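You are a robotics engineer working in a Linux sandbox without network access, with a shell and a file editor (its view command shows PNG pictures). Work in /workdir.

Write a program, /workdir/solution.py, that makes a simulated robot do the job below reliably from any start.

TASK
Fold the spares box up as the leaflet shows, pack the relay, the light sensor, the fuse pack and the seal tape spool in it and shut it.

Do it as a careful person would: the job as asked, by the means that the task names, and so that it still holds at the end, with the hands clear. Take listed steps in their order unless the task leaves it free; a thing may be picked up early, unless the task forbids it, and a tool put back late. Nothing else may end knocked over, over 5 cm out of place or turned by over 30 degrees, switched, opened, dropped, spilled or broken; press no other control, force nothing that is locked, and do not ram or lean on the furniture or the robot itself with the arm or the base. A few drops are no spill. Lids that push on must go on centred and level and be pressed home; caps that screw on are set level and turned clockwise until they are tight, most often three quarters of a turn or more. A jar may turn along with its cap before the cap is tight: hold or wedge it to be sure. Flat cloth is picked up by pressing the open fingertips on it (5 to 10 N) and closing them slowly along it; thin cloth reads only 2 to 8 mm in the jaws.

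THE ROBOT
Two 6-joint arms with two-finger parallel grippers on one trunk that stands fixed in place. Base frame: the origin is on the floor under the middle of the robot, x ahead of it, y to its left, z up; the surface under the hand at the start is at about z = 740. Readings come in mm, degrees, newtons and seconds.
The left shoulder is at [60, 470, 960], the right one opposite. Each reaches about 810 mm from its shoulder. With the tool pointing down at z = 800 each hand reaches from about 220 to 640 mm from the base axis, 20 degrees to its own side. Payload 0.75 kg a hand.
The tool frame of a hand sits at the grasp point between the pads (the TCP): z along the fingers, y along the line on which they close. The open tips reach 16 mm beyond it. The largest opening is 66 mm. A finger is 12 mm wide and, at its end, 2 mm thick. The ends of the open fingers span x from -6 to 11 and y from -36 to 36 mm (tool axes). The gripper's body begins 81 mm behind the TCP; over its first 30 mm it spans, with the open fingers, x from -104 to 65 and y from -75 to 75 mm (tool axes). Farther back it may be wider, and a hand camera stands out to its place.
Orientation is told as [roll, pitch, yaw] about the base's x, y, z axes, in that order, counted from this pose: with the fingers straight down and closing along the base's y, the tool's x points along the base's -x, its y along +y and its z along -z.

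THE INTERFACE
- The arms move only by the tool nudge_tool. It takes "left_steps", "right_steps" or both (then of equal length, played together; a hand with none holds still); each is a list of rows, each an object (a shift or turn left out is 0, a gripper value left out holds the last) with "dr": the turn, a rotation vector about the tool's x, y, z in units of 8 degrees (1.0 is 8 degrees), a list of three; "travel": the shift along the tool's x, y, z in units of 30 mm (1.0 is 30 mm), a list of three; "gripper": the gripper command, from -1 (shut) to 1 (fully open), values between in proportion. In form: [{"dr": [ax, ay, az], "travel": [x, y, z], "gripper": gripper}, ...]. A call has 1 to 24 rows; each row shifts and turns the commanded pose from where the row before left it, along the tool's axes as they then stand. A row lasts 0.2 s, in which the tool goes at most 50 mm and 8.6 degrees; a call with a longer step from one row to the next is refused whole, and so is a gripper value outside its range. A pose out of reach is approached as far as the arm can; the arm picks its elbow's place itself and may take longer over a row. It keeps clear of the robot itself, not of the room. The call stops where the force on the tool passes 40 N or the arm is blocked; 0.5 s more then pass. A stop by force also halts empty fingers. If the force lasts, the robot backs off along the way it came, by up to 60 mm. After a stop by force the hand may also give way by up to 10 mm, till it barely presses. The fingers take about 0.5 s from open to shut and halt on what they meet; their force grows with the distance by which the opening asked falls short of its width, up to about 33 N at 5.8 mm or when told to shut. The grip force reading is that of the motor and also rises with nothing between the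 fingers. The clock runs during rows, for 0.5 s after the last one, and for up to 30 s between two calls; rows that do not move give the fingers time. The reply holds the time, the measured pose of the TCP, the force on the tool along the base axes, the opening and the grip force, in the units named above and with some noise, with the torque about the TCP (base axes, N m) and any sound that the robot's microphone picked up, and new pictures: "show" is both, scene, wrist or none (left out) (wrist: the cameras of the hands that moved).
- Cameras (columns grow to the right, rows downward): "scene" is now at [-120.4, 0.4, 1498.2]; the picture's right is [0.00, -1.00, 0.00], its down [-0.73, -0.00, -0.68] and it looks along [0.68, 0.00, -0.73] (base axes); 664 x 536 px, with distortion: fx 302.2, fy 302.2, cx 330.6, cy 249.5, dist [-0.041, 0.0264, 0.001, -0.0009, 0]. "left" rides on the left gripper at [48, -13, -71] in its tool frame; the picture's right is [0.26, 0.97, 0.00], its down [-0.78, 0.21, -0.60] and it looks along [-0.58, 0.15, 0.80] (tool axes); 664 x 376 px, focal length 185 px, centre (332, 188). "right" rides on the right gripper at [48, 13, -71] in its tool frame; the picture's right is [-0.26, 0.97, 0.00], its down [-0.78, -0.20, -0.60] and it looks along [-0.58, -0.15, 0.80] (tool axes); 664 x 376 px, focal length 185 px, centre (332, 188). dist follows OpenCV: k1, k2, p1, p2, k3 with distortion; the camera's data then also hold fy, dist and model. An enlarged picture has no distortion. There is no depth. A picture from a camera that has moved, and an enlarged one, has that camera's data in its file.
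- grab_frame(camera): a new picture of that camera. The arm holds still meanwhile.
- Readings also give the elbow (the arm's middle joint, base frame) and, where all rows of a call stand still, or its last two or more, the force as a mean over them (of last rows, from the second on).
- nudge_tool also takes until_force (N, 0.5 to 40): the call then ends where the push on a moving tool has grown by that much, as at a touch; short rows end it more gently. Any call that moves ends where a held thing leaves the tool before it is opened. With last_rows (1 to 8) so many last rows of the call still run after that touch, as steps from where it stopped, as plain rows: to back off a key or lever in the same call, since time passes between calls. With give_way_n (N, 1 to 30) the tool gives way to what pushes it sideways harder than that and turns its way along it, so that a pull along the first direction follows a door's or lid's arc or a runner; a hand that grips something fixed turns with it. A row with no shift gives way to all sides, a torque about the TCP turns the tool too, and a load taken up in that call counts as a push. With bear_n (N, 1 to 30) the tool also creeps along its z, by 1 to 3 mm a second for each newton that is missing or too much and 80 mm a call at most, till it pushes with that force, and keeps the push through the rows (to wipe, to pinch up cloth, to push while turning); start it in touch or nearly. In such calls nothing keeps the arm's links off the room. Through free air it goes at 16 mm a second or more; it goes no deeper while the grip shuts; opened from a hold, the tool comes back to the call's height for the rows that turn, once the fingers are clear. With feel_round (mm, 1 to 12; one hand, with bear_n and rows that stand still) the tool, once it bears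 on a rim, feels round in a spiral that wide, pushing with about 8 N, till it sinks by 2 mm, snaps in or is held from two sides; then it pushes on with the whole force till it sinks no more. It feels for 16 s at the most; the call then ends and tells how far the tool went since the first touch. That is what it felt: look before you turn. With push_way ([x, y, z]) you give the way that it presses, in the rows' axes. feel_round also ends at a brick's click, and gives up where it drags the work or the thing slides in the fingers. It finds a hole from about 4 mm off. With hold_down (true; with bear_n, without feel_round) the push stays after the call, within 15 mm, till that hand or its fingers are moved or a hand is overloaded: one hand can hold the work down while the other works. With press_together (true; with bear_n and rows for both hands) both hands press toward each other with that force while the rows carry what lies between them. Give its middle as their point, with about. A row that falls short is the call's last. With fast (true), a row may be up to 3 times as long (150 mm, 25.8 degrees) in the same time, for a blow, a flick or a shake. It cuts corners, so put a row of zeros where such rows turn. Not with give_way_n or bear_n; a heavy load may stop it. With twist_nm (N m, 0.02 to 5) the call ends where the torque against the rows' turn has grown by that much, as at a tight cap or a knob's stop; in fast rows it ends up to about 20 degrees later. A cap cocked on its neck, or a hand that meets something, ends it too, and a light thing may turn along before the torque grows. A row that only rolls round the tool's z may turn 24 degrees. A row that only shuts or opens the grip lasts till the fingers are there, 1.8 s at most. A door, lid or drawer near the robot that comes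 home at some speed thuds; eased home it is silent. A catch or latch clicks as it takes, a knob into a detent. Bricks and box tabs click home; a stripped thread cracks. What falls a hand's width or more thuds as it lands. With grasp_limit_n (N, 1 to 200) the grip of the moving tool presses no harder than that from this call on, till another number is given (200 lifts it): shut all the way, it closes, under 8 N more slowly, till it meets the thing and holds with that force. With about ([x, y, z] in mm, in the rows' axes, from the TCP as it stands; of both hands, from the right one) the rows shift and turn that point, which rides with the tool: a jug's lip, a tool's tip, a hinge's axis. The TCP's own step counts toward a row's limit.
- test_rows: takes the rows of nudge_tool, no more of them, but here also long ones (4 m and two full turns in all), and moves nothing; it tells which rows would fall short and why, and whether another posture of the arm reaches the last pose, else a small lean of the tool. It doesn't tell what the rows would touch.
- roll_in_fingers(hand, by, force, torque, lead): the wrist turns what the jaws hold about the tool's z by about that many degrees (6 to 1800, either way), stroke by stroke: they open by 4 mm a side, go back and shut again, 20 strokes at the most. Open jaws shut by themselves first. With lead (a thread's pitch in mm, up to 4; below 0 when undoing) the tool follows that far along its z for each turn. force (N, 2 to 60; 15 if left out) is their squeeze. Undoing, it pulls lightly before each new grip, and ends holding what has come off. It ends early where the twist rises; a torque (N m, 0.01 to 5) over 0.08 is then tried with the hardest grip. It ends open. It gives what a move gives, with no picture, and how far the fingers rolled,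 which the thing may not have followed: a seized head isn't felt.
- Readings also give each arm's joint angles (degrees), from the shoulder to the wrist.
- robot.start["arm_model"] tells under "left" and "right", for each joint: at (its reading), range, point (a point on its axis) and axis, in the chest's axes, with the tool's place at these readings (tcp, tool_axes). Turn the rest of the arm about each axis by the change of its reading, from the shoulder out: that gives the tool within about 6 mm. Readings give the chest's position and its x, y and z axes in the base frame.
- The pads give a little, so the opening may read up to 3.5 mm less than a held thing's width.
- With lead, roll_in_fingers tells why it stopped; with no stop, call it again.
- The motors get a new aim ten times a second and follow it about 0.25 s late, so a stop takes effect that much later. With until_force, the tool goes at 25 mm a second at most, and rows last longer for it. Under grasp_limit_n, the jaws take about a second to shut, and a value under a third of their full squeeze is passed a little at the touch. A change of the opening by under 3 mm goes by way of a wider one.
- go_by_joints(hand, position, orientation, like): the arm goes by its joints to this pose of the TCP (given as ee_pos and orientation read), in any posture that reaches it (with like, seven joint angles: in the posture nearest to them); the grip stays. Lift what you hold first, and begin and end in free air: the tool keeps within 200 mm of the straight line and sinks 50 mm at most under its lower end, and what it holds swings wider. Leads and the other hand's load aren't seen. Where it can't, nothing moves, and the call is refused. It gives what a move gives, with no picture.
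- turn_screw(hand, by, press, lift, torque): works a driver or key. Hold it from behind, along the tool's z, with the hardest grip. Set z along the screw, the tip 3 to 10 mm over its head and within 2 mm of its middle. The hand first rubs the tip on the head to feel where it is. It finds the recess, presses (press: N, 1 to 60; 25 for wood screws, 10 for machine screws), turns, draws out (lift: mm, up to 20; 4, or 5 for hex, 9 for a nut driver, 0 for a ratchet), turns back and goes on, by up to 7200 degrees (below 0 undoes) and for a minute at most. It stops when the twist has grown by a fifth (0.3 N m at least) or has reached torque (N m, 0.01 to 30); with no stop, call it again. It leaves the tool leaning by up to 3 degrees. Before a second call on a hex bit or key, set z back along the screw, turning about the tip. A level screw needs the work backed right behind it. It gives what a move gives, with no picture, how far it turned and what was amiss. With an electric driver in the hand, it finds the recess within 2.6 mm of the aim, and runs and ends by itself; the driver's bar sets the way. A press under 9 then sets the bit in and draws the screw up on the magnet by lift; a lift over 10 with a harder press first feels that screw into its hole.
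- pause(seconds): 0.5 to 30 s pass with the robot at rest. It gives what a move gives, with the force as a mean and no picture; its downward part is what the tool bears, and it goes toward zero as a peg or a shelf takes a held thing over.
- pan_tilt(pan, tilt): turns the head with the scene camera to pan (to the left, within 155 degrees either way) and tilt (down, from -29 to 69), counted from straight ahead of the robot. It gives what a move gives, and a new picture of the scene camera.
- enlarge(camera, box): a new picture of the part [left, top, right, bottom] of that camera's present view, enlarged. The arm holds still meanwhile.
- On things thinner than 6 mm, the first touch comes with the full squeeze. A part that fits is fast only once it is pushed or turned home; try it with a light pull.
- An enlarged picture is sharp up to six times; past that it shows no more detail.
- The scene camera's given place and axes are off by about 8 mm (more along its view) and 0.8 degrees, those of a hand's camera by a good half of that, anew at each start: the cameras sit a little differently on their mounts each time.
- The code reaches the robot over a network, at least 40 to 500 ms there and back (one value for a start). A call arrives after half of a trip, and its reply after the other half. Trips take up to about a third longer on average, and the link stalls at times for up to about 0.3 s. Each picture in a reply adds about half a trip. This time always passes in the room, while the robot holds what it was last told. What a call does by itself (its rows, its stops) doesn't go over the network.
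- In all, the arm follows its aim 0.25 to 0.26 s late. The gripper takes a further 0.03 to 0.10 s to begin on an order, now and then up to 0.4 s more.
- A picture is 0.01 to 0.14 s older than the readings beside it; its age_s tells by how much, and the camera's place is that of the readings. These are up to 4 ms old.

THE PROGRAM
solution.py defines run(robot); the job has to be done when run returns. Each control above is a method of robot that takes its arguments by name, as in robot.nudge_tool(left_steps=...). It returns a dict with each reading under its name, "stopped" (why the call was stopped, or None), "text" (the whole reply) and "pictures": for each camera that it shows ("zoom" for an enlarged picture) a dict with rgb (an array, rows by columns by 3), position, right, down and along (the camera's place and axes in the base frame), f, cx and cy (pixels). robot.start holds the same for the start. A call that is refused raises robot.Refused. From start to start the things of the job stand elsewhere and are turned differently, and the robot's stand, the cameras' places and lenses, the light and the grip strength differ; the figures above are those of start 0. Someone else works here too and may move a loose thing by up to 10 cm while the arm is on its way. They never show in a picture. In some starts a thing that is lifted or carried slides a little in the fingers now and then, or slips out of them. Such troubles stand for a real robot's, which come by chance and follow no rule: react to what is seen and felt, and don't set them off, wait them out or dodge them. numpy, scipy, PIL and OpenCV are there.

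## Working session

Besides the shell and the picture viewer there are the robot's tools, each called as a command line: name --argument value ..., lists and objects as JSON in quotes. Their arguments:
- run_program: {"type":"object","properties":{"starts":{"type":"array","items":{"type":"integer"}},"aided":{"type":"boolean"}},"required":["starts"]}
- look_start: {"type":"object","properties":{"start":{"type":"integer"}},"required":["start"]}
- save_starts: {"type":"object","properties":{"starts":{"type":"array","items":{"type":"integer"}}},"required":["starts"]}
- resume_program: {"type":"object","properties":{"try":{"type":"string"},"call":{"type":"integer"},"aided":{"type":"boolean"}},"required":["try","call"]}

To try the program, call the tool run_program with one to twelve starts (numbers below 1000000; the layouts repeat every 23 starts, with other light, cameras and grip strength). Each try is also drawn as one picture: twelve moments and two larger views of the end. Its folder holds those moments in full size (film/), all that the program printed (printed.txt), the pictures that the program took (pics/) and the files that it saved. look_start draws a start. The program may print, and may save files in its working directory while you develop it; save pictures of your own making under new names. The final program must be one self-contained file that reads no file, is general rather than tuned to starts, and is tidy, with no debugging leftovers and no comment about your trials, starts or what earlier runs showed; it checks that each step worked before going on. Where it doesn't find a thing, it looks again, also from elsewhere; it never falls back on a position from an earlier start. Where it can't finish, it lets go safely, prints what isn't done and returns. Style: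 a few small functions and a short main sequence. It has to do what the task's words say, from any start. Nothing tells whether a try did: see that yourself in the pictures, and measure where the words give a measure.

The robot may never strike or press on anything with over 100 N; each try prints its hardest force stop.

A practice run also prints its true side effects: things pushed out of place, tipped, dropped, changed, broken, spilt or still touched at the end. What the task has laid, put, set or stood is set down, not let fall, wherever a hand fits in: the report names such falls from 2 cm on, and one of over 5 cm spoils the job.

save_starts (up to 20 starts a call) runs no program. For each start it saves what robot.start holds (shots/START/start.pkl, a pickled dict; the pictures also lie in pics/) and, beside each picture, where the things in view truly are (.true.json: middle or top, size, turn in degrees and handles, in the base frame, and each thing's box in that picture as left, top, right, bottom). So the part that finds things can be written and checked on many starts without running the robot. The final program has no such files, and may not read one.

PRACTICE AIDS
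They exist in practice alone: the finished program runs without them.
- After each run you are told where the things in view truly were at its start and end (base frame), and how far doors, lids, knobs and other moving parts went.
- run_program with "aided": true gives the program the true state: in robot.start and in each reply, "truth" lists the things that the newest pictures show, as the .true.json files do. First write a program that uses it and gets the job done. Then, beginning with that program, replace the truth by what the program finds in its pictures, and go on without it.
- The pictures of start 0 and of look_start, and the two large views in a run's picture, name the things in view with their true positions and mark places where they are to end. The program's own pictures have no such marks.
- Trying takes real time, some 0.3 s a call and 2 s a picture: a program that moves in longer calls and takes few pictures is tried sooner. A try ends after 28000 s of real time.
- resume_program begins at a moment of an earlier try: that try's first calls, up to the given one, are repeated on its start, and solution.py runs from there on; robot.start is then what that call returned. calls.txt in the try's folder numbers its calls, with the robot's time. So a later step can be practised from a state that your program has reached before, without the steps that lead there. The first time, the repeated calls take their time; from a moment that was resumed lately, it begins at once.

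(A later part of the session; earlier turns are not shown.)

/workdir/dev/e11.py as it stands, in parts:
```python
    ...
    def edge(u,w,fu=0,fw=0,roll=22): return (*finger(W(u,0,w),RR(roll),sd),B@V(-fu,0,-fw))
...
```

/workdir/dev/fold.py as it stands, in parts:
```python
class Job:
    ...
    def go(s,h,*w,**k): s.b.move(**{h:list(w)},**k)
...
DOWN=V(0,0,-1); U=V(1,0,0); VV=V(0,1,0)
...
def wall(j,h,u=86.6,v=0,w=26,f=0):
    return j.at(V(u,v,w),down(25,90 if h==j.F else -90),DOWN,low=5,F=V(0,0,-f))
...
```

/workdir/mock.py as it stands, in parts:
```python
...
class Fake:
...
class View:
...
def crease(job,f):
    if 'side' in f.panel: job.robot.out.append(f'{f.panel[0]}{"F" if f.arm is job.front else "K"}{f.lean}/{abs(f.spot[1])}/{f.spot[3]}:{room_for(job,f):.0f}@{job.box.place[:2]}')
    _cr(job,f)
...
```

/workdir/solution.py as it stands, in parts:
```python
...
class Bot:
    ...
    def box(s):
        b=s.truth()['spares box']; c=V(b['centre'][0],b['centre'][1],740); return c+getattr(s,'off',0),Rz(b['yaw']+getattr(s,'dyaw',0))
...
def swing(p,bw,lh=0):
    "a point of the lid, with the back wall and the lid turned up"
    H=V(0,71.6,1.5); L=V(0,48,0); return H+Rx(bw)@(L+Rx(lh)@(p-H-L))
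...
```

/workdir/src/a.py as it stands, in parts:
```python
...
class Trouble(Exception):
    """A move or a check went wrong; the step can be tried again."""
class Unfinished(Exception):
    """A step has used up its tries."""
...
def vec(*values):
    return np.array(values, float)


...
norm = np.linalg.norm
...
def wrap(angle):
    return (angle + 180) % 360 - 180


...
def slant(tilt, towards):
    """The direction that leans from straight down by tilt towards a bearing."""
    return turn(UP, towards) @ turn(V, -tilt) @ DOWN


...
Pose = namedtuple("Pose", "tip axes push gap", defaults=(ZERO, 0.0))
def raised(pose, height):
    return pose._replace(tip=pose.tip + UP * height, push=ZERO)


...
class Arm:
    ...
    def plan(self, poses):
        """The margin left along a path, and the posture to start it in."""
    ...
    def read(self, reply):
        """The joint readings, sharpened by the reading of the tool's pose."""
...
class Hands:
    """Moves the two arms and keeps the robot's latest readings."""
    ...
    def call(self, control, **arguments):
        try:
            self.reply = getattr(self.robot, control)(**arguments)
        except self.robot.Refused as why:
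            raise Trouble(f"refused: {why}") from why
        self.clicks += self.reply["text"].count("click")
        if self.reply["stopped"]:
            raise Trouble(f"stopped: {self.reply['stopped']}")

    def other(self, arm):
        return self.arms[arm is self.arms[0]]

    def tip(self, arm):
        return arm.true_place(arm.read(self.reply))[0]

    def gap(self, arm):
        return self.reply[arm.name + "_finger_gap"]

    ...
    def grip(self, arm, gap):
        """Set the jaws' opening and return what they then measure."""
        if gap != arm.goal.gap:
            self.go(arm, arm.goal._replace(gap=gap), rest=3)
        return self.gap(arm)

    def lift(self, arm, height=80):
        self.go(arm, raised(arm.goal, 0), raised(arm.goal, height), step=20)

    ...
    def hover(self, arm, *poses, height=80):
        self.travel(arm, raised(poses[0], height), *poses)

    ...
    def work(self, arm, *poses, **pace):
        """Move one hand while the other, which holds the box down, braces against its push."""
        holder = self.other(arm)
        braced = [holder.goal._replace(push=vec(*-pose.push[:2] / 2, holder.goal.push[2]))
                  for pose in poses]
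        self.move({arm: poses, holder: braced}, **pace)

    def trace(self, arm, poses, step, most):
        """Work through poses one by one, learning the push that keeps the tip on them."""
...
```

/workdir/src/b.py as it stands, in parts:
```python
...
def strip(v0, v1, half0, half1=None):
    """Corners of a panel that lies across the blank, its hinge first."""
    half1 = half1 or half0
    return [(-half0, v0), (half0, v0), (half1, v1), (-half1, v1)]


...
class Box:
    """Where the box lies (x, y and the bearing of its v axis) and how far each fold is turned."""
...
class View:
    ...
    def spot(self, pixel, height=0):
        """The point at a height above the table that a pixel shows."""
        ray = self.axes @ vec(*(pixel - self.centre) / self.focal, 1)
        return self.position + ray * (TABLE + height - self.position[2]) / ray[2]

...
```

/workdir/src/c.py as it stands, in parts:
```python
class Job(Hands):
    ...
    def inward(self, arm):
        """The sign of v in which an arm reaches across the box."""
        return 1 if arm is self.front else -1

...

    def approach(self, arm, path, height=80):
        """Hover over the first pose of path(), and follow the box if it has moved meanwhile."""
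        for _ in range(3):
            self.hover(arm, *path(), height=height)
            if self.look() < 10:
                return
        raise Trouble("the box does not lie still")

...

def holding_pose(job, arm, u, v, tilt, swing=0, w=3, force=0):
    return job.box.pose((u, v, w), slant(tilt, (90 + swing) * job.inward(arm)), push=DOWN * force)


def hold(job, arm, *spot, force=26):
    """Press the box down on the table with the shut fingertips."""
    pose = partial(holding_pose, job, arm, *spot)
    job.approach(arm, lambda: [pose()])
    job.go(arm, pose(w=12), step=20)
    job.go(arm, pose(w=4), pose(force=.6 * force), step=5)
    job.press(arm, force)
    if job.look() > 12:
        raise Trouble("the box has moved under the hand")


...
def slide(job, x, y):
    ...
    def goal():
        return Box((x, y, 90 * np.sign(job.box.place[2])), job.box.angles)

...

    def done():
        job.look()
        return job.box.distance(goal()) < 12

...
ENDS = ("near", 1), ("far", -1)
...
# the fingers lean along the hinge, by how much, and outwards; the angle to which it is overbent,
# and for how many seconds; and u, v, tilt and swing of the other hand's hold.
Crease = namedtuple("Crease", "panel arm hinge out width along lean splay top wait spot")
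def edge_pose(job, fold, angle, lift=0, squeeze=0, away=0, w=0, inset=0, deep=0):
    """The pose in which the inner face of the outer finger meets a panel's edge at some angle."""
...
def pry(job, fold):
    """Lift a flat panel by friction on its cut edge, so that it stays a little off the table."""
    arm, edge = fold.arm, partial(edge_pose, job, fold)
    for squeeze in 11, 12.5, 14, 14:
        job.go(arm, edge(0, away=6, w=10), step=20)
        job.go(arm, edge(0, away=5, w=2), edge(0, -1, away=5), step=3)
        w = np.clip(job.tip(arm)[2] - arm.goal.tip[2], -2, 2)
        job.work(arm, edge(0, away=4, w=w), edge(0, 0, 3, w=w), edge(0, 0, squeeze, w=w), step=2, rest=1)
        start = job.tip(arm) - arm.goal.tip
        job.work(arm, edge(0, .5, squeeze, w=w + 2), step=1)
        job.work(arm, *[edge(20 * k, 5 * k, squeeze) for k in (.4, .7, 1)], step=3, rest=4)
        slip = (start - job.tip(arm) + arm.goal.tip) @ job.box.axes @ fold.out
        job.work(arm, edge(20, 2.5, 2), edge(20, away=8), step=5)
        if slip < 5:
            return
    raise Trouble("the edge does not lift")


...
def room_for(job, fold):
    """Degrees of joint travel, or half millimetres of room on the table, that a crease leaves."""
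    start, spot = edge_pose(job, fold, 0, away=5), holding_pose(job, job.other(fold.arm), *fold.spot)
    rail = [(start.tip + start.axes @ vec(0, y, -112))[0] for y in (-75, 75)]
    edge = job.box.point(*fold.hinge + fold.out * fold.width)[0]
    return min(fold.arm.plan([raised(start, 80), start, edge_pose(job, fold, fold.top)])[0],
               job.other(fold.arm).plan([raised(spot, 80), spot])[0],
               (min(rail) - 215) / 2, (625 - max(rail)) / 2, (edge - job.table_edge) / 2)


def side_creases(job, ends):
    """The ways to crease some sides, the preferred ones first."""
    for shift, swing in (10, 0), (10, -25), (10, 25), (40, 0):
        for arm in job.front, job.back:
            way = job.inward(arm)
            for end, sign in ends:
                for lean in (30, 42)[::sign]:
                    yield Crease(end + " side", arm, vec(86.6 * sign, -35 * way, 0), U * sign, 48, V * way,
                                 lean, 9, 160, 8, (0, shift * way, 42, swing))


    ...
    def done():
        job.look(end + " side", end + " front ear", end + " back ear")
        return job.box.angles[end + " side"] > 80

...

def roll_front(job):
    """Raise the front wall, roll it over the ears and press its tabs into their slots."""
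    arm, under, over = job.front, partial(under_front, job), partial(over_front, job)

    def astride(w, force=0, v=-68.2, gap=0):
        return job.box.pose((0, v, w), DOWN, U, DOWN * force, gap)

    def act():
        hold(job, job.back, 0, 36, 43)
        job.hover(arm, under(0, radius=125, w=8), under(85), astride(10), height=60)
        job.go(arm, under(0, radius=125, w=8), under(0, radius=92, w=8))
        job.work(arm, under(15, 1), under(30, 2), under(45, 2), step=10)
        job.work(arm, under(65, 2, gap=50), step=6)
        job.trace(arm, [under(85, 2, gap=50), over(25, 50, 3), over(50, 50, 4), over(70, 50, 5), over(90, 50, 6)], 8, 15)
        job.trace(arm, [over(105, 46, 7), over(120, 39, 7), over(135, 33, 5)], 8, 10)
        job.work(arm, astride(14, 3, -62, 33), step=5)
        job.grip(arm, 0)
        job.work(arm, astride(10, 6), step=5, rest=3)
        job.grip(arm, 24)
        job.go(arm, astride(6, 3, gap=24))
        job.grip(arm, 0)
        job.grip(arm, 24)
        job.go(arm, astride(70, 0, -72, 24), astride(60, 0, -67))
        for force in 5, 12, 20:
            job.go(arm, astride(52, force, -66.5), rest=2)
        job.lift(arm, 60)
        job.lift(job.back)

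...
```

```bash
cd /workdir && cat > /tmp/t.py <<'E'
import sys; sys.argv=['','[]']; exec(open('mock.py').read())
for place in ((439,-125,156),(469,-135,150),(469,-135,180),(470,-120,-150),(380,-135,150),(380,90,-145),(380,-130,-145),(470,90,-145)):
  job=Job(Fake()); job.box=Box((*place[:2],wrap(place[2]+90))); job.table_edge=245
  o=[]
  for arm in job.front,job.back:
    way=job.inward(arm)
    for end,sign in ENDS:
      r=[]
      for v,lean in (-35,30),(-35,42),(-35,50),(-55,42),(-55,50):
        f=Crease(end+" side",arm,vec(86.6*sign,v*way,0),U*sign,48,V*way,lean,9,160,8,(0,10*way,42,0)); r.append(int(max(room_for(job,f._replace(spot=(0,10*way,42,sw))) for sw in(0,25,-25))))
      o.append((end[0]+('F' if way>0 else 'K'),r))
  print(place,o)
E
python3 /tmp/t.py
```

```text
(439, -125, 156) [('nF', [-7, 0, -1, 2, 1]), ('fF', [-90, -90, -90, -90, -90]), ('nK', [-35, 0, 0, -1, -3]), ('fK', [0, 0, 0, 0, 0])]
(469, -135, 150) [('nF', [-90, -90, -90, -90, -90]), ('fF', [-90, -90, -90, -90, -90]), ('nK', [-90, -90, -90, -90, -90]), ('fK', [-90, -90, -90, -90, -90])]
(469, -135, 180) [('nF', [0, 7, 8, 10, 11]), ('fF', [-90, -90, -90, -90, -90]), ('nK', [0, 0, 0, 0, 0]), ('fK', [-20, -19, -18, -19, -18])]
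(470, -120, -150) [('nF', [2, 10, 0, 9, -1]), ('fF', [-90, 3, 6, 8, 9]), ('nK', [4, 4, 4, 4, 4]), ('fK', [-90, -90, -90, -90, -90])]
(380, -135, 150) [('nF', [4, 5, 4, 7, 5]), ('fF', [-90, -90, -90, -90, -90]), ('nK', [-23, -27, -29, -32, -34]), ('fK', [5, 5, 5, 5, 5])]
(380, 90, -145) [('nF', [-21, -26, -29, -32, -35]), ('fF', [11, 11, 11, 11, 11]), ('nK', [12, 10, 8, 11, 9]), ('fK', [-90, -90, -90, -90, -90])]
(380, -130, -145) [('nF', [-21, -26, -29, -32, -35]), ('fF', [14, 5, -1, 2, 1]), ('nK', [11, 11, 11, 11, 11]), ('fK', [0, -3, -7, -5, -9])]
(470, 90, -145) [('nF', [-90, -90, -90, -90, -90]), ('fF', [-90, -90, -90, -90, -90]), ('nK', [-90, -90, -90, -90, -90]), ('fK', [-90, -90, -90, -90, -90])]
```

```bash
cd /workdir && python3 - <<'E'
s=open('src/c.py').read()
s=s.replace('''def hold(job, arm, *spot, force=26):
    """Press the box down on the table with the shut fingertips."""
    pose = partial(holding_pose, job, arm, *spot)
''','''def holding_swing(job, arm, spot):
    """The room left in the joints by the best swing of a holding hand, and that swing."""
    poses = {swing: holding_pose(job, arm, *spot, swing) for swing in (0, -20, 20, -40, 40)}
    return max(((min(arm.plan([raised(pose, 70), pose])[0], 8), swing) for swing, pose in poses.items()), key=lambda way: way[0])


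def hold(job, arm, *spot, force=26):
    """Press the box down on the table with the shut fingertips at u, v and some tilt."""
    pose = partial(holding_pose, job, arm, *spot, holding_swing(job, arm, spot)[1])
''').replace("u, v, tilt, swing=0, w=3","u, v, tilt, swing, w=3").replace("def approach(self, arm, path, height=80)","def approach(self, arm, path, height=70)")
s=s.replace('''    start, spot = edge_pose(job, fold, 0, away=5), holding_pose(job, job.other(fold.arm), *fold.spot)
''','''    start = edge_pose(job, fold, 0, away=5)
''').replace('''               job.other(fold.arm).plan([raised(spot, 80), spot])[0],
''','''               holding_swing(job, job.other(fold.arm), fold.spot)[0],
''')
s=s.replace('''    for shift, swing in (10, 0), (10, -25), (10, 25), (40, 0):
''','''    for u, v, spot in (0, 10, -35), (30, 30, -35), (30, 10, -55), (30, 55, -10):
''').replace('''vec(86.6 * sign, -35 * way, 0)''','''vec(86.6 * sign, spot * way, 0)''').replace("(0, shift * way, 42, swing))","(u, v * way, 42))").replace("and u, v, tilt and swing of the other","and u, v and tilt of the other")
open('src/c.py','w').write(s)
s=open('mock.py').read()
s=s.replace("{abs(f.spot[1])}/{f.spot[3]}:","{f.spot[:2]}:")
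open('mock.py','w').write(s)
E
cat > /tmp/t.py <<'E'
import sys; sys.argv=['','[]']; exec(open('mock.py').read())
for place in ((439,-125,156),(431,-57,143),(469,-135,150),(469,-135,180),(470,-120,-150),(380,-135,150),(380,90,-145),(380,-130,-145),(470,90,-145),(520,0,180),(330,0,180),(430,170,170)):
  job=Job(Fake()); job.box=Box((*place[:2],wrap(place[2]+90))); job.table_edge=245
  f=max(side_creases(job,ENDS),key=lambda f:room_for(job,f)); print(place,f.panel,f.arm.name,f.hinge,f.lean,f.spot,room_for(job,f))
E
python3 /tmp/t.py
cat > src/dev.py <<'E'
# ---- dev hooks
import pickle, builtins, base64, time, traceback
np.set_printoptions(precision=1, suppress=True, linewidth=200)
class Counting:
    def __init__(s, robot, n): s.r=robot; s.n=n; s.start=robot.start; s.Refused=robot.Refused; s.truth=robot.start.get('truth'); s.t=0
    def __getattr__(s, k):
        def f(**a):
            s.n+=1; r=getattr(s.r,k)(**a); s.truth=r.get('truth',s.truth); s.t=r.get('t',s.t)
            if k in('enlarge','grab_frame'): s.pic=next(iter(r['pictures'].values())); s.picn=s.n
            for l in r['text'].split('\n'):
                if l.startswith('heard'): print(f'  {s.n} {l}')
            return r
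        return f
def truth(job):
    T={t['name'].replace('spares box ',''):t for t in job.robot.truth or []}; b=T.get('spares box')
    if not b: return None
    near='right' if job.box.place[2]<0 else 'left'; A={}
    for n,t in T.items():
        if 'now' in t:
            n=n.replace('lid wing','wing').replace('lid flap','flap').replace(near,'near').replace('left','far').replace('right','far'); A[n]=t['now']
    return vec(*b['centre'][:2],wrap(b['yaw']+90)),A,b['tilt'],T
def short(n): return ''.join(w[0] for w in n.split()) if ' ' in n else n[:2]
def state(job):
    T=truth(job)
    if not T: return ''
    old=getattr(job,'old',{}); job.old={**old,**T[1]}
    return ' '.join(f'{short(n)}:{a:.0f}' for n,a in sorted(T[1].items()) if abs(a-old.get(n,0))>1.5)+(f' tilt{T[2]}' if T[2] else '')
_look=Job.look
def look(job,*folds):
    b0=job.box; d=_look(job,*folds); T=truth(job); b=job.box; o=''
    pickle.dump(dict(pic={k:v for k,v in job.robot.pic.items() if k!='rgb'},n=job.robot.picn,camera=job.camera,before=(b0.place,b0.angles),after=(b.place,b.angles),folds=folds,truth=T and T[:3],off=getattr(job,'off',0)),open('looks.pkl','ab'))
    if T and hasattr(job,'off'):
        e=b.place-T[0]-job.off
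        if norm(e[:2])>2 or abs(e[2])>1: o+=f' ERR{e}'
        o+=''.join(f' {short(n)}?{b.angles[n]:.0f}/{T[1][n]:.0f}' for f in folds for n in([f] if isinstance(f,str) else f) if n in T[1] and abs(b.angles[n]-T[1][n])>4)
    if d>4: o+=f' moved{d:.0f}'
    if not T: o+=''.join(f' {short(f)}={b.angles[f]:.0f}' for f in folds if isinstance(f,str))
    LOG.append(o+(' '+state(job) if folds else '')); return d
Job.look=look
LOG=[]
_print=print
def flush():
    o=' '.join(''.join(LOG).split()); LOG.clear()
    if o: _print(o)
def print(*a): LOG.append(' ['+' '.join(map(str,a))+']')
def note(job,tag,arm=None):
    o=f' |{tag}'
    if arm: o+=f" e{(job.box.axes.T@(job.tip(arm)-arm.goal.tip)).round().astype(int)}F{(job.box.axes.T@job.reply[arm.name+'_contact_force']).round().astype(int)}"
    LOG.append(o+' '+state(job))
_attempt=Job.attempt
def attempt(job,what,act,done,**k):
    global STATE
    job.step=getattr(job,'step',0)+1
    if STATE:
        if job.step<STATE['step']: return
        S=STATE; STATE=None; job.robot.n=S['n']; job.__dict__.update({k:v for k,v in S['job'].items() if k not in('arms','box')}); job.box=Box(*S['box'])
        for a,d in zip(job.arms,S['arms']): a.__dict__.update({k:Pose(*v) if k in('goal','rest') else v for k,v in d.items()})
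    flush(); LOG.append(f'{job.robot.n} {what.replace("the ","")}:')
    if job.box: pickle.dump(dict(n=job.robot.n,what=what,job={k:v for k,v in job.__dict__.items() if k not in('robot','reply','wide','arms','box')},box=(job.box.place,job.box.angles),arms=[{k:tuple(v) if k in('goal','rest') else v for k,v in a.__dict__.items()} for a in job.arms]),open('states.pkl','ab'))
    _attempt(job,what,act,done,**k)
    if what=='finding the blank':
        T=truth(job); job.off=job.box.place-T[0] if T else 0; LOG.append(f' {job.box.place} off{job.off} edge{job.table_edge}')
    if STOP and STOP in what: raise Unfinished('dev stop')
def restore(robot,S):
    job=Job.__new__(Job); Hands.__init__(job,robot); robot.n=S['n']; job.__dict__.update(S['job']); job.box=Box(*S['box']); job.wide=View.__new__(View); job.wide.__dict__.update(S['job']['wide_']); job.wide.card=np.zeros((536,664))
    for a,d in zip(job.arms,S['arms']): a.__dict__.update({k:Pose(*v) if k in('goal','rest') else v for k,v in d.items()})
    return job
Job.attempt=attempt
_init=Job.__init__
def init(job,robot): _init(job,robot); job.wide_={k:getattr(job.wide,k) for k in('position','axes','focal','centre')}
Job.__init__=init
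_fit_arms=fit_arms
def fit_arms(job,shots):
    k=[0]; f=View.fit_blank
    def g(v,b): r=f(v,b); k[0]+=r is not None; return r
    View.fit_blank=g
    try: _fit_arms(job,shots)
    finally: View.fit_blank=f; LOG.append(f' {k[0]}/{len(shots)}')
STATE=None; STOP=None; RESUME=None
_run=run
def run(robot):
    robot=Counting(robot,0); t=time.time()
    try:
        if RESUME: 
            try: steps(restore(robot,RESUME))
            except (Unfinished,Trouble) as why: print('Not done',why)
        else: _run(robot)
    except Exception: flush(); _print(traceback.format_exc()[-900:])
    flush(); _print(robot.n,'calls',int(robot.t),'s')
E
python3 - <<'E'
s=open('/workdir/src/dev.py').read()
a=s.index("    global STATE\n"); b=s.index("    flush(); LOG.append(f'{job.robot.n} {what")
s=s[:a]+s[b:]
open('/workdir/src/dev.py','w').write(s)
E
cat > mk.sh <<'E'
#!/bin/bash
# mk.sh [plain | run call 'python steps'] ; env STOP
cd /workdir; cat src/a.py src/b.py src/c.py > solution.py
[ "$1" == plain ] && exit
python3 - "$@" <<'P'
import sys,glob,pickle,base64,os,re
s=open('solution.py').read()
s=re.sub(r'^( *)#D (.*)$',r'\1\2',s,flags=re.M)+open('src/dev.py').read()
if os.environ.get('STOP'): s+=f"STOP={os.environ['STOP']!r}\n"
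if len(sys.argv)>1:
    f=open(glob.glob(f'runs/{sys.argv[1]}*/states.pkl')[0],'rb')
    while True:
        S=pickle.load(f)
        if S['n']==int(sys.argv[2]): break
    s+=f"RESUME=pickle.loads(base64.b64decode({base64.b64encode(pickle.dumps(S))!r}))\ndef steps(job):\n    "+sys.argv[3].replace('\\n','\n    ')+'\n'
open('solution.py','w').write(s)
P
E
python3 - <<'E'
s=open('/workdir/src/c.py').read()
s=s.replace('''        job.work(arm, edge(20, 2.5, 2), edge(20, away=8), step=5)
''','''        #D note(job, f'slip{slip:.0f}')
        job.work(arm, edge(20, 2.5, 2), edge(20, away=8), step=5)
''')
open('/workdir/src/c.py','w').write(s)
E
sed -i 's|^\[ "$1" == plain \] && exit|[ "$1" == plain ] \&\& sed -i "/^ *#D /d" solution.py \&\& exit|' mk.sh; ./mk.sh; python3 -c "import solution"
```

```text
(439, -125, 156) far side right [-87.  35.   0.] 42 (30, -30, 42) 8
(431, -57, 143) near side left [ 87. -35.   0.] 30 (0, 10, 42) 8
(469, -135, 150) far side right [-87.  10.   0.] 42 (30, -55, 42) 7.327786175921865
(469, -135, 180) near side right [87. 35.  0.] 30 (30, -30, 42) 8
(470, -120, -150) near side left [ 87. -35.   0.] 42 (0, 10, 42) 8
(380, -135, 150) far side right [-87.  35.   0.] 42 (0, -10, 42) 8
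(380, 90, -145) far side left [-87. -35.   0.] 42 (0, 10, 42) 8
(380, -130, -145) far side left [-87. -35.   0.] 30 (0, 10, 42) 8
(470, 90, -145) far side left [-87. -35.   0.] 42 (30, 30, 42) 8
(520, 0, 180) near side left [ 87. -35.   0.] 30 (0, 10, 42) 8
(330, 0, 180) far side left [-87. -35.   0.] 42 (0, 10, 42) 8
(430, 170, 170) near side left [ 87. -10.   0.] 30 (30, 55, 42) 8
```

run_program --starts '[19]' --aided true

```text
start 19: the program ran to its end; ended at 688 s after 407 calls; force stops 4, the hardest at 45 N; side effects: none; picture: runs/053_start19/film.png
truly, at the start (base frame, mm): spares box middle [421.0, 35.0, 741.0], turned 173.0 degrees; relay middle [395.0, 363.0, 750.0], turned -28.0 degrees; spares box inside top [421.0, 33.0, 743.0], turned 173.0 degrees; light sensor middle [548.0, 375.0, 749.0], turned -155.0 degrees; fuse pack middle [286.0, -350.0, 749.0], turned 38.0 degrees; seal tape spool middle [447.0, -420.0, 748.0], turned -107.0 degrees; spares box right front ear middle [323.0, 144.0, 741.0], turned to -0.0 degrees (shut 90.0, open 0.0); spares box wall top middle [436.0, 157.0, 741.0], turned to -0.0 degrees (shut 90.0, open 0.0); spares box inner wall middle [439.0, 184.0, 741.0], turned to 0.0 degrees (shut 90.0, open 0.0); spares box front wall middle [433.0, 130.0, 741.0], turned to -0.0 degrees (shut 90.0, open 0.0); spares box right side middle [311.0, 48.0, 741.0], turned to 0.0 degrees (shut 90.0, open 0.0); spares box left front ear middle [543.0, 118.0, 741.0], turned to -0.0 degrees (shut 90.0, open 0.0); spares box left side middle [531.0, 22.0, 741.0], turned to 0.0 degrees (shut 90.0, open 0.0); spares box right back ear middle [300.0, -47.0, 741.0], turned to 0.0 degrees (shut 90.0,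 open 0.0); spares box back wall middle [410.0, -60.0, 741.0], turned to -0.0 degrees (shut 90.0, open 0.0); spares box right lid wing middle [299.0, -141.0, 741.0], turned to 0.0 degrees (shut 90.0, open 0.0)
truly, at the end (base frame, mm): spares box middle [413.0, 20.0, 741.0], turned 179.0 degrees; relay middle [395.0, 363.0, 750.0], turned -28.0 degrees; spares box inside top [413.0, 18.0, 743.0], turned 179.0 degrees; light sensor middle [548.0, 375.0, 749.0], turned -155.0 degrees; fuse pack middle [286.0, -350.0, 749.0], turned 38.0 degrees; seal tape spool middle [447.0, -420.0, 748.0], turned -107.0 degrees; spares box inner wall middle [415.0, 107.0, 790.0], turned to 62.7 degrees (shut 90.0, open 0.0); spares box wall top middle [415.0, 128.0, 776.0], turned to 49.6 degrees (shut 90.0, open 0.0); spares box lid flap middle [407.0, -252.0, 741.0], turned to 0.0 degrees (shut 90.0, open 0.0); spares box right lid wing middle [309.0, -167.0, 742.0], turned to 0.0 degrees (shut 90.0, open 0.0); spares box lid middle [409.0, -166.0, 742.0], turned to -0.0 degrees (shut 90.0, open 0.0); spares box right front ear middle [357.0, 86.0, 765.0], turned to 97.6 degrees (shut 90.0, open 0.0); spares box front wall middle [415.0, 110.0, 757.0], turned to 40.0 degrees (shut 90.0, open 0.0); spares box right back ear middle [352.0, -43.0, 765.0], turned to 98.0 degrees (shut 90.0, open 0.0); spares box left front ear middle [471.0, 84.0, 765.0], turned to 96.7 degrees (shut 90.0, open 0.0); spares box left lid wing middle [509.0, -171.0, 742.0], turned to 0.1 degrees (shut 90.0, open 0.0)
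truly, parts that move: spares box right front ear turns from 90 (shut) to 0 (open) degrees: -0 at the start, -72.7 to 166.6 on the way, 97.6 at the end; spares box wall top turns from 90 (shut) to 0 (open) degrees: -0 at the start, -0 to 96.9 on the way, 49.6 at the end; spares box inner wall turns from 90 (shut) to 0 (open) degrees: 0 at the start, 0 to 111 on the way, 62.7 at the end; spares box front wall turns from 90 (shut) to 0 (open) degrees: -0 at the start, -0 to 91.3 on the way, 40 at the end; spares box right side turns from 90 (shut) to 0 (open) degrees: 0 at the start, 0 to 160.2 on the way, 90.3 at the end; spares box left front ear turns from 90 (shut) to 0 (open) degrees: -0 at the start, -57.2 to 165.1 on the way, 96.7 at the end; spares box left side turns from 90 (shut) to 0 (open) degrees: 0 at the start, 0 to 155.7 on the way, 91.3 at the end; spares box right back ear turns from 90 (shut) to 0 (open) degrees: 0 at the start, -76.6 to 167.6 on the way, 98 at the end
0 finding blank: 16/16 16/16 [424.1 29.9 -97.4] off[ 3.1 -5.1 -0.4] edge225
58 folding near side: |slip37 |slip37 |slip43 |slip40 [folding the near side: the edge does not lift] moved9 [folding the near side: not yet] |slip1 ns:21 moved4 nbe:-43 nfe:-41 ns:95
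127 sliding box: moved5
137 folding far side: |slip0 fs:17 ns:90 ffe:-30
168 turning in near front ear: nfe:98
191 turning in far front ear: ffe:97
212 turning in near back ear: ffe:93 nbe:98
235 turning in far back ear: nfe:94
256 raising front wall: moved6 fw:16
275 locking front wall: iw?53/64 ffe:89 fw:51 iw:64 nfe:90 wt:49 [locking the front wall: not yet] [locking the front wall: stopped: stopped in row 1 (left hand): the force on the tool passed its limit at 40 N (the readings are from after the stop); the commanded pose is now the measured one] iw?50/59 ffe:93 fw:47 iw:59 nfe:93 [locking the front wall: not yet] [locking the front wall: stopped: stopped in row 1 (left hand): the force on the tool passed its limit at 40 N (the readings are from after the stop); the commanded pose is now the measured one] iw?50/62 ffe:94 fw:43 iw:62 [locking the front wall: not yet] [locking the front wall: stopped: stopped in row 1 (left hand): the force on the tool passed its limit at 45 N (the readings are from after the stop); the commanded pose is now the measured one] iw?50/62 ffe:97 fw:40 nfe:97 [locking the front wall: not yet] [locking the front wall: stopped: stopped in row 1 (left hand): the force on the tool passed its limit at 42 N (the readings are from after the stop); the commanded pose is now the measured one] iw?50/63 [locking the front wall: not yet] [Not done: locking the front wall, and the steps after it.]
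407 calls 687 s
```

```bash
cd /workdir; ls runs/053*/ runs/053*/film; ls runs/053*/pics | grep png | tr '\n' ' '; sed -n 60,75p runs/053*/calls.txt; sed -n 276,312p runs/053*/calls.txt | tr '\n' ';'
```

```text
runs/053_start19/:
calls.txt
film
film.png
looks.pkl
pics
printed.txt
solution.py
states.pkl

runs/053_start19/film:
00_0s.png
01_24s.png
02_61s.png
03_98s.png
04_125s.png
05_160s.png
06_224s.png
07_281s.png
08_349s.png
09_433s.png
10_596s.png
11_688s.png
000_left.png 000_right.png 000_scene.png 003_zoom.png 004_zoom.png 006_zoom.png 009_left.png 013_left.png 017_left.png 020_left.png 024_left.png 028_left.png 032_left.png 035_left.png 040_right.png 044_right.png 047_right.png 051_right.png 054_right.png 058_right.png 062_right.png 066_right.png 068_zoom.png 069_zoom.png 071_zoom.png 075_zoom.png 081_zoom.png 117_zoom.png 120_zoom.png 124_zoom.png 154_zoom.png 157_zoom.png 165_zoom.png 167_zoom.png 171_zoom.png 200_zoom.png 202_zoom.png 207_zoom.png 226_zoom.png 228_zoom.png 231_zoom.png 249_zoom.png 252_zoom.png 255_zoom.png 274_zoom.png 276_zoom.png 279_zoom.png 296_zoom.png 299_zoom.png 317_zoom.png 320_zoom.png 323_zoom.png 353_zoom.png 355_zoom.png 359_zoom.png 377_zoom.png 379_zoom.png 383_zoom.png 402_zoom.png 404_zoom.png 408_zoom.png 428_zoom.png 430_zoom.png 435_zoom.png 455_zoom.png 60 97.8 s nudge_tool
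61 97.9 s enlarge
62 100.0 s nudge_tool
63 101.7 s nudge_tool
64 102.7 s nudge_tool
65 103.8 s nudge_tool
66 103.9 s enlarge
67 106.9 s go_by_joints
68 108.4 s nudge_tool
69 109.8 s nudge_tool
70 111.7 s nudge_tool
71 112.8 s nudge_tool
72 115.5 s nudge_tool
73 117.0 s nudge_tool
74 117.8 s nudge_tool
75 119.3 s nudge_tool
276 487.4 s go_by_joints;277 489.1 s nudge_tool;278 489.2 s enlarge;279 491.3 s nudge_tool;280 493.0 s nudge_tool;281 493.1 s enlarge;282 495.8 s go_by_joints;283 498.2 s nudge_tool;284 500.5 s nudge_tool;285 501.6 s nudge_tool;286 503.0 s nudge_tool;287 504.5 s nudge_tool;288 505.6 s nudge_tool;289 506.6 s nudge_tool;290 507.7 s nudge_tool;291 508.9 s nudge_tool;292 510.3 s nudge_tool;293 511.6 s nudge_tool;294 512.9 s nudge_tool;295 514.5 s nudge_tool;296 516.2 s nudge_tool;297 518.3 s nudge_tool;298 519.1 s nudge_tool;299 520.8 s nudge_tool;300 522.4 s nudge_tool;301 524.5 s nudge_tool;302 525.7 s nudge_tool;303 527.2 s nudge_tool;304 528.6 s nudge_tool;305 530.7 s nudge_tool;306 532.8 s nudge_tool;307 534.4 s go_by_joints;308 536.9 s go_by_joints;309 537.0 s enlarge;310 541.2 s go_by_joints;311 541.3 s enlarge;312 543.2 s nudge_tool;
```

View /workdir/runs/053_start19/film.png

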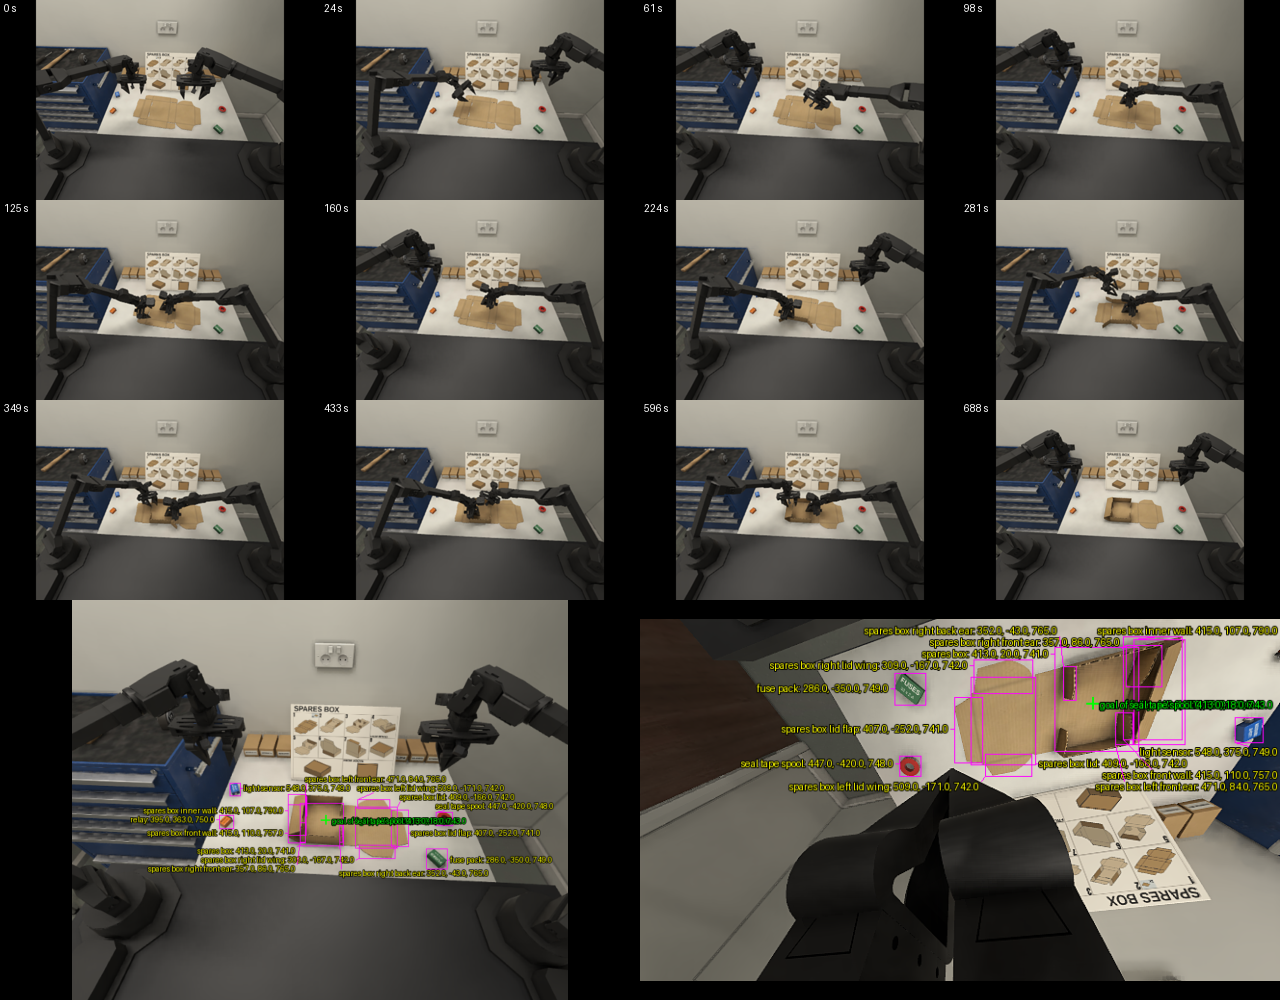

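```bash
cd /workdir; cat runs/045*/printed.txt | cut -c1-160 | head -50; python3 - <<'E'
s=open('/workdir/src/c.py').read()
a=s.index("        job.work(arm, under(65, 2, gap=50), step=6)"); b=s.index("        job.lift(arm, 60)\n        job.lift(job.back)")
t=s[a:b]
t=''.join(l+'\n'+(' '*(len(l)-len(l.lstrip()))+f"#D note(job, '{i}g%.0f' % job.gap(arm), arm)\n" if not l.strip().startswith('for') else '') for i,l in enumerate(t.splitlines()))
open('/workdir/src/c.py','w').write(s[:a]+t+s[b:])
s=open('/workdir/src/a.py').read()
s=s.replace('''raise Trouble(f"stopped: {self.reply['stopped']}")''','''raise Trouble(self.reply["stopped"].split(" (the readings")[0])''')
open('/workdir/src/a.py','w').write(s)
s=open('/workdir/src/dev.py').read()
s=s.replace("    _attempt(job,what,act,done,**k)\n","    _attempt(job,what,act,done,**({'tries':TRIES} if TRIES else k))\n").replace("STATE=None; STOP","TRIES=0; STOP")
open('/workdir/src/dev.py','w').write(s)
E
sed -i 's|^if len(sys.argv)>1:|if os.environ.get("TRIES"): s+=f"TRIES={os.environ['"'TRIES'"']}\\n"\nif len(sys.argv)>1:|' mk.sh; TRIES=1 ./mk.sh 053 275 'roll_front(job)'; tail -4 solution.py | cut -c1-100
```

```text
rise e[-1 3 2] F[-1 -1 -2] box [415, 26] 178 fw:64 iw:6 lbe:99 lfe:97 ls:83 rbe:101 rfe:97 rs:90 wt:7
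o0 ff[0 2 0] e[1 2 2] F[ 2 -3 1] fw:82
o1 ff[ 0 2 -2] e[ 1 -1 -2] F[ 3 -5 2] box [415, 27] 178 fw:91 iw:11 rfe:105 wt:13
o2 ff[ 0 3 -3] e[ 1 -1 -2] F[ 3 -7 3] iw:13 lfe:98 rfe:109 wt:37
o3 ff[-1 2 -4] e[ 1 -1 -3] F[ 3 -5 4] lfe:99 wt:59
o4 ff[-1 1 -5] e[ 0 -2 0] F[ 3 -3 8] iw:34 lfe:98 ls:84 rfe:107 wt:58
p0 ff[ 0 -2 -7] e[ 0 -6 -8] F[1 0 3] fw:90 iw:42 lfe:94 ls:88 rfe:96 wt:80
p1 ff[ 0 -3 -4] e[-1 -6 -4] F[ 3 -1 4] fw:87 lfe:89 ls:89 rfe:91 wt:89
p2 ff[ 0 -2 -1] e[-1 -2 1] F[-1 2 3] fw:88 lfe:90 ls:90 rfe:90 wt:94
shut 8.2 e[ 1 -2 1] F[-1 0 6] fw:90 iw:110 wt:70
shut 8.2 [90.0, 69.8, 110.3, 89.6, 89.6] [ -4.  -70.3  11.2]
open 23.8 [89.8, 69.6, 108.8, 89.6, 89.6] [ -2.4 -71.9   3.6]
shut2 8.2 [90.0, 70.6, 109.5, 89.6, 89.6] [ -2.4 -70.2   3.8]
t-8 9.5 [90.6, 71.1, 109.0, 90.0, 90.0] [ -3.  -71.1   3.9]
t8 9.6 [89.8, 71.0, 109.0, 89.6, 89.6] [ -2.7 -69.5   3.1]
open 24.4 [89.6, 74.5, 104.4, 89.6, 89.6] [ -5.5 -68.2   5.7]
shut20 8.1 [89.9, 76.4, 103.9, 89.6, 89.6] [ 16.7 -70.8   5.2]
open 24.2 [89.6, 76.1, 102.8, 89.6, 89.6] [ 16.5 -70.3   5.6]
  NOTE heard: click, click
top 0.0 [89.5, 81.1, 97.9, 89.6, 89.6] [ -5.5 -68.   52.4]
top 0.0 [90.5, 89.6, 89.6, 90.0, 90.1] [ -5.6 -66.9  51.6]
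top 0.0 [90.5, 92.3, 86.8, 90.0, 90.1] [ -5.7 -67.   51.5]
off 0.0 [89.4, 92.6, 86.6, 89.6, 89.6] [ -5.3 -66.6 112.2]
SAVED home 372.6
TRIES=1
RESUME=pickle.loads(base64.b64decode(b'gASV9gsAAAAAAAB9lCiMAW6UTRMBjAR3aGF0lIwWbG9ja2luZyB0aGUgZnJvb
def steps(job):
    roll_front(job)
```

resume_program --try "053_start19" --call 275 --aided true

```text
start 19: the program ran to its end; ended at 537 s after 37 calls; force stops 0; side effects: none; picture: runs/054_start19/film.png
truly, at the start (base frame, mm): spares box middle [421.0, 35.0, 741.0], turned 173.0 degrees; relay middle [395.0, 363.0, 750.0], turned -28.0 degrees; spares box inside top [421.0, 33.0, 743.0], turned 173.0 degrees; light sensor middle [548.0, 375.0, 749.0], turned -155.0 degrees; fuse pack middle [286.0, -350.0, 749.0], turned 38.0 degrees; seal tape spool middle [447.0, -420.0, 748.0], turned -107.0 degrees; spares box right front ear middle [323.0, 144.0, 741.0], turned to -0.0 degrees (shut 90.0, open 0.0); spares box wall top middle [436.0, 157.0, 741.0], turned to -0.0 degrees (shut 90.0, open 0.0); spares box inner wall middle [439.0, 184.0, 741.0], turned to 0.0 degrees (shut 90.0, open 0.0); spares box front wall middle [433.0, 130.0, 741.0], turned to -0.0 degrees (shut 90.0, open 0.0); spares box right side middle [311.0, 48.0, 741.0], turned to 0.0 degrees (shut 90.0, open 0.0); spares box left front ear middle [543.0, 118.0, 741.0], turned to -0.0 degrees (shut 90.0, open 0.0); spares box left side middle [531.0, 22.0, 741.0], turned to 0.0 degrees (shut 90.0, open 0.0); spares box right back ear middle [300.0, -47.0, 741.0], turned to 0.0 degrees (shut 90.0, open 0.0); spares box back wall middle [410.0, -60.0, 741.0], turned to -0.0 degrees (shut 90.0, open 0.0); spares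 box right lid wing middle [299.0, -141.0, 741.0], turned to 0.0 degrees (shut 90.0, open 0.0)
truly, at the end (base frame, mm): spares box middle [406.0, 18.0, 741.0], turned -180.0 degrees; relay middle [395.0, 363.0, 750.0], turned -28.0 degrees; spares box inside top [406.0, 16.0, 743.0], turned -180.0 degrees; light sensor middle [548.0, 375.0, 749.0], turned -155.0 degrees; fuse pack middle [286.0, -350.0, 749.0], turned 38.0 degrees; seal tape spool middle [447.0, -420.0, 748.0], turned -107.0 degrees; spares box wall top middle [405.0, 119.0, 782.0], turned to 51.6 degrees (shut 90.0, open 0.0); spares box inner wall middle [405.0, 96.0, 791.0], turned to 63.0 degrees (shut 90.0, open 0.0); spares box lid flap middle [407.0, -255.0, 742.0], turned to -0.0 degrees (shut 90.0, open 0.0); spares box right lid wing middle [306.0, -172.0, 742.0], turned to 0.1 degrees (shut 90.0, open 0.0); spares box lid middle [407.0, -169.0, 742.0], turned to -0.1 degrees (shut 90.0, open 0.0); spares box right front ear middle [348.0, 83.0, 765.0], turned to 94.7 degrees (shut 90.0, open 0.0); spares box front wall middle [405.0, 105.0, 760.0], turned to 50.1 degrees (shut 90.0, open 0.0); spares box right back ear middle [346.0, -47.0, 765.0], turned to 98.7 degrees (shut 90.0, open 0.0); spares box left front ear middle [463.0, 83.0, 765.0], turned to 95.1 degrees (shut 90.0, open 0.0); spares box back wall middle [406.0, -78.0, 742.0], turned to 0.1 degrees (shut 90.0, open 0.0)
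truly, parts that move: spares box right front ear turns from 90 (shut) to 0 (open) degrees: -0 at the start, -73.8 to 166.5 on the way, 94.7 at the end; spares box wall top turns from 90 (shut) to 0 (open) degrees: -0 at the start, -0 to 97.5 on the way, 51.6 at the end; spares box inner wall turns from 90 (shut) to 0 (open) degrees: 0 at the start, 0 to 110.8 on the way, 63 at the end; spares box front wall turns from 90 (shut) to 0 (open) degrees: -0 at the start, -0 to 91.3 on the way, 50.1 at the end; spares box right side turns from 90 (shut) to 0 (open) degrees: 0 at the start, 0 to 160.4 on the way, 90.6 at the end; spares box left front ear turns from 90 (shut) to 0 (open) degrees: -0 at the start, -54.2 to 163.7 on the way, 95.1 at the end; spares box left side turns from 90 (shut) to 0 (open) degrees: 0 at the start, 0 to 154.7 on the way, 90.3 at the end; spares box right back ear turns from 90 (shut) to 0 (open) degrees: 0 at the start, -77.2 to 168.7 on the way, 98.7 at the end
275 locking front wall: |0g50 e[-2 1 2]F[-1 -1 -3] fbe:97 ffe:89 fs:84 fw:62 iw:7 nfe:91 wt:8 |1g50 e[ 0 -2 -1]F[ 3 -6 7] ffe:98 fw:91 iw:35 nfe:107 wt:58 |2g33 e[-2 -2 1]F[0 1 5] ffe:90 fs:90 fw:88 iw:40 nfe:90 wt:94 |3g33 e[-1 1 -1]F[-1 2 3] iw:54 wt:98 |4g8 e[-1 -7 -3]F[ 4 -6 11] fw:90 iw:111 wt:69 |5g8 e[-1 -1 1]F[-1 2 7] |6g25 e[-1 -1 1]F[0 1 0] iw:100 |7g24 e[ 0 0 -3]F[0 1 7] iw:94 wt:74 |8g8 e[ 0 -2 -3]F[ 0 0 10] iw:110 wt:70 |9g24 e[ 0 -5 -3]F[ 4 -4 12] iw:108 |10g0 e[-3 -2 0]F[ 2 -2 1] fw:51 iw:63 wt:52 |12g0 e[-2 -3 -1]F[ 1 -2 12] fw:50 iw:67 wt:55 |12g0 e[-2 -3 -1]F[ 1 -2 21] ffe:92 nfe:92 |12g0 e[-2 -3 -1]F[ 0 -2 29] ffe:94 nfe:94 iw?52/63 iw:63 wt:52 [locking the front wall: not yet] [Not done locking the front wall]
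312 calls 536 s
```

```bash
cd /workdir; python3 - <<'E'
s=open('src/c.py').read()
a=s.index("def roll_front(job):"); b=s.index("    def done():\n        job.look((\"front wall\"")
s=s[:a]+'''def behind_front(job, v, w, tilt, gap):
    """The pose in which the outer finger meets the outside of a half rolled front wall."""
    return job.box.pose((0, v, w), slant(tilt, 90), U, gap=gap, finger=-V)


def latch(job):
    """With the rolled wall lightly between one hand's jaws, press on its top with the other hand."""
    arm = job.back

    def top(v, w, force=0):
        return job.box.pose((50, v, w), slant(52, -110), push=DOWN * force)

    job.go(arm, raised(arm.goal, 0), raised(arm.goal, 40), top(-40, 66), top(-70, 62))
    job.grip(job.front, 9.5)
    for force in 6, 12, 18, 24:
        job.go(arm, top(-70, 52, force), rest=2)
        #D note(job, f'top{force}g%.0f' % job.gap(job.front), arm)
        if job.clicks and force > 6:
            break
    job.go(arm, top(-70, 52), top(-60, 70), top(0, 110))
    job.grip(job.front, 30)
    job.lift(job.front, 90)


def roll_front(job):
    """Raise the front wall, roll it over the ears and press its tabs into their slots."""
    arm, under, over, behind = job.front, partial(under_front, job), partial(over_front, job), partial(behind_front, job)

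    def astride(u, v, w, force, gap):
        return job.box.pose((u, v, w), DOWN, U, DOWN * force, gap)

    def act():
        hold(job, job.back, 0, 36, 43)
        if job.box.angles["inner wall"] < 25:
            job.hover(arm, under(0, radius=125, w=8), under(85), over(135, 33, 0), height=60)
            job.go(arm, under(0, radius=125, w=8), under(0, radius=92, w=8))
            job.work(arm, under(15, 1), under(30, 2), under(45, 2), step=10)
            job.work(arm, under(65, 2, gap=50), step=6)
            job.trace(arm, [under(85, 2, gap=50), over(25, 50, 3), over(50, 50, 4), over(70, 50, 5), over(90, 50, 6)], 8, 15)
            job.trace(arm, [over(105, 46, 7), over(120, 39, 7), over(135, 33, 5)], 8, 10)
        else:
            job.hover(arm, behind(-125, 28, 35, 66), over(135, 33, 0), height=60)
            job.go(arm, behind(-125, 28, 35, 66), behind(-75, 36, 35, 66), behind(-74, 38, 15, 50), step=8)
            job.trace(arm, [over(120, 39, 4), over(135, 33, 5)], 8, 10)
        #D note(job, 'over', arm)
        job.work(arm, astride(-25, -62, 14, 3, 33), step=5)
        job.work(arm, astride(-25, -68.2, 12, 4, 0), step=5, rest=3)
        #D note(job, 'pinch%.0f' % job.gap(arm), arm)
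        latch(job)

'''+s[b:]
s=s.replace('''        start = job.tip(arm) - arm.goal.tip
        job.work(arm, edge(0, .5, squeeze, w=w + 2), step=1)
''','''        #D note(job, f'w{w:.1f}', arm)
        job.work(arm, edge(0, .5, squeeze, w=w + 2), step=1)
        #D note(job, '', arm)
''').replace("slip = (start - job.tip(arm) + arm.goal.tip)","slip = (arm.goal.tip - job.tip(arm))").replace("if slip < 5:","if slip < 12:").replace("note(job, f'slip{slip:.0f}')","note(job, 'up', arm)")
open('src/c.py','w').write(s)
s=open('src/dev.py').read()
s=s.replace('''f" e{(job.box.axes.T@(job.tip(arm)-arm.goal.tip)).round().astype(int)}F{(job.box.axes.T@job.reply[arm.name+'_contact_force']).round().astype(int)}"''','''" e%d,%d,%d F%d,%d,%d"%(*(job.box.axes.T@(job.tip(arm)-arm.goal.tip)).round(),*(job.box.axes.T@job.reply[arm.name+'_contact_force']).round())''')
open('src/dev.py','w').write(s)
E
python3 mock.py "[19,3,13]"; TRIES=2 ./mk.sh 053 275 'roll_front(job)\nfor spare in SPARES: pack(job, spare)\nfold_lid(job)\nshut(job)'
```

```text
19 368 909 [8, 8] nF30/(0, 10):8@[421.  35.] fF42/(0, 10):8@[405.  15.] rela10,0 fuse10,0
3 378 932 [8, 8] fK42/(0, -10):8@[408. -30.] nF42/(0, 10):8@[430. -15.] ligh25,0 [packing the light sensor: left far [644. 224. 860.]] fuse10,0
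13 366 903 [7, 8] nF30/(0, 10):8@[413.  71.] fF42/(0, 10):8@[405.  49.] fuse20,-8
```

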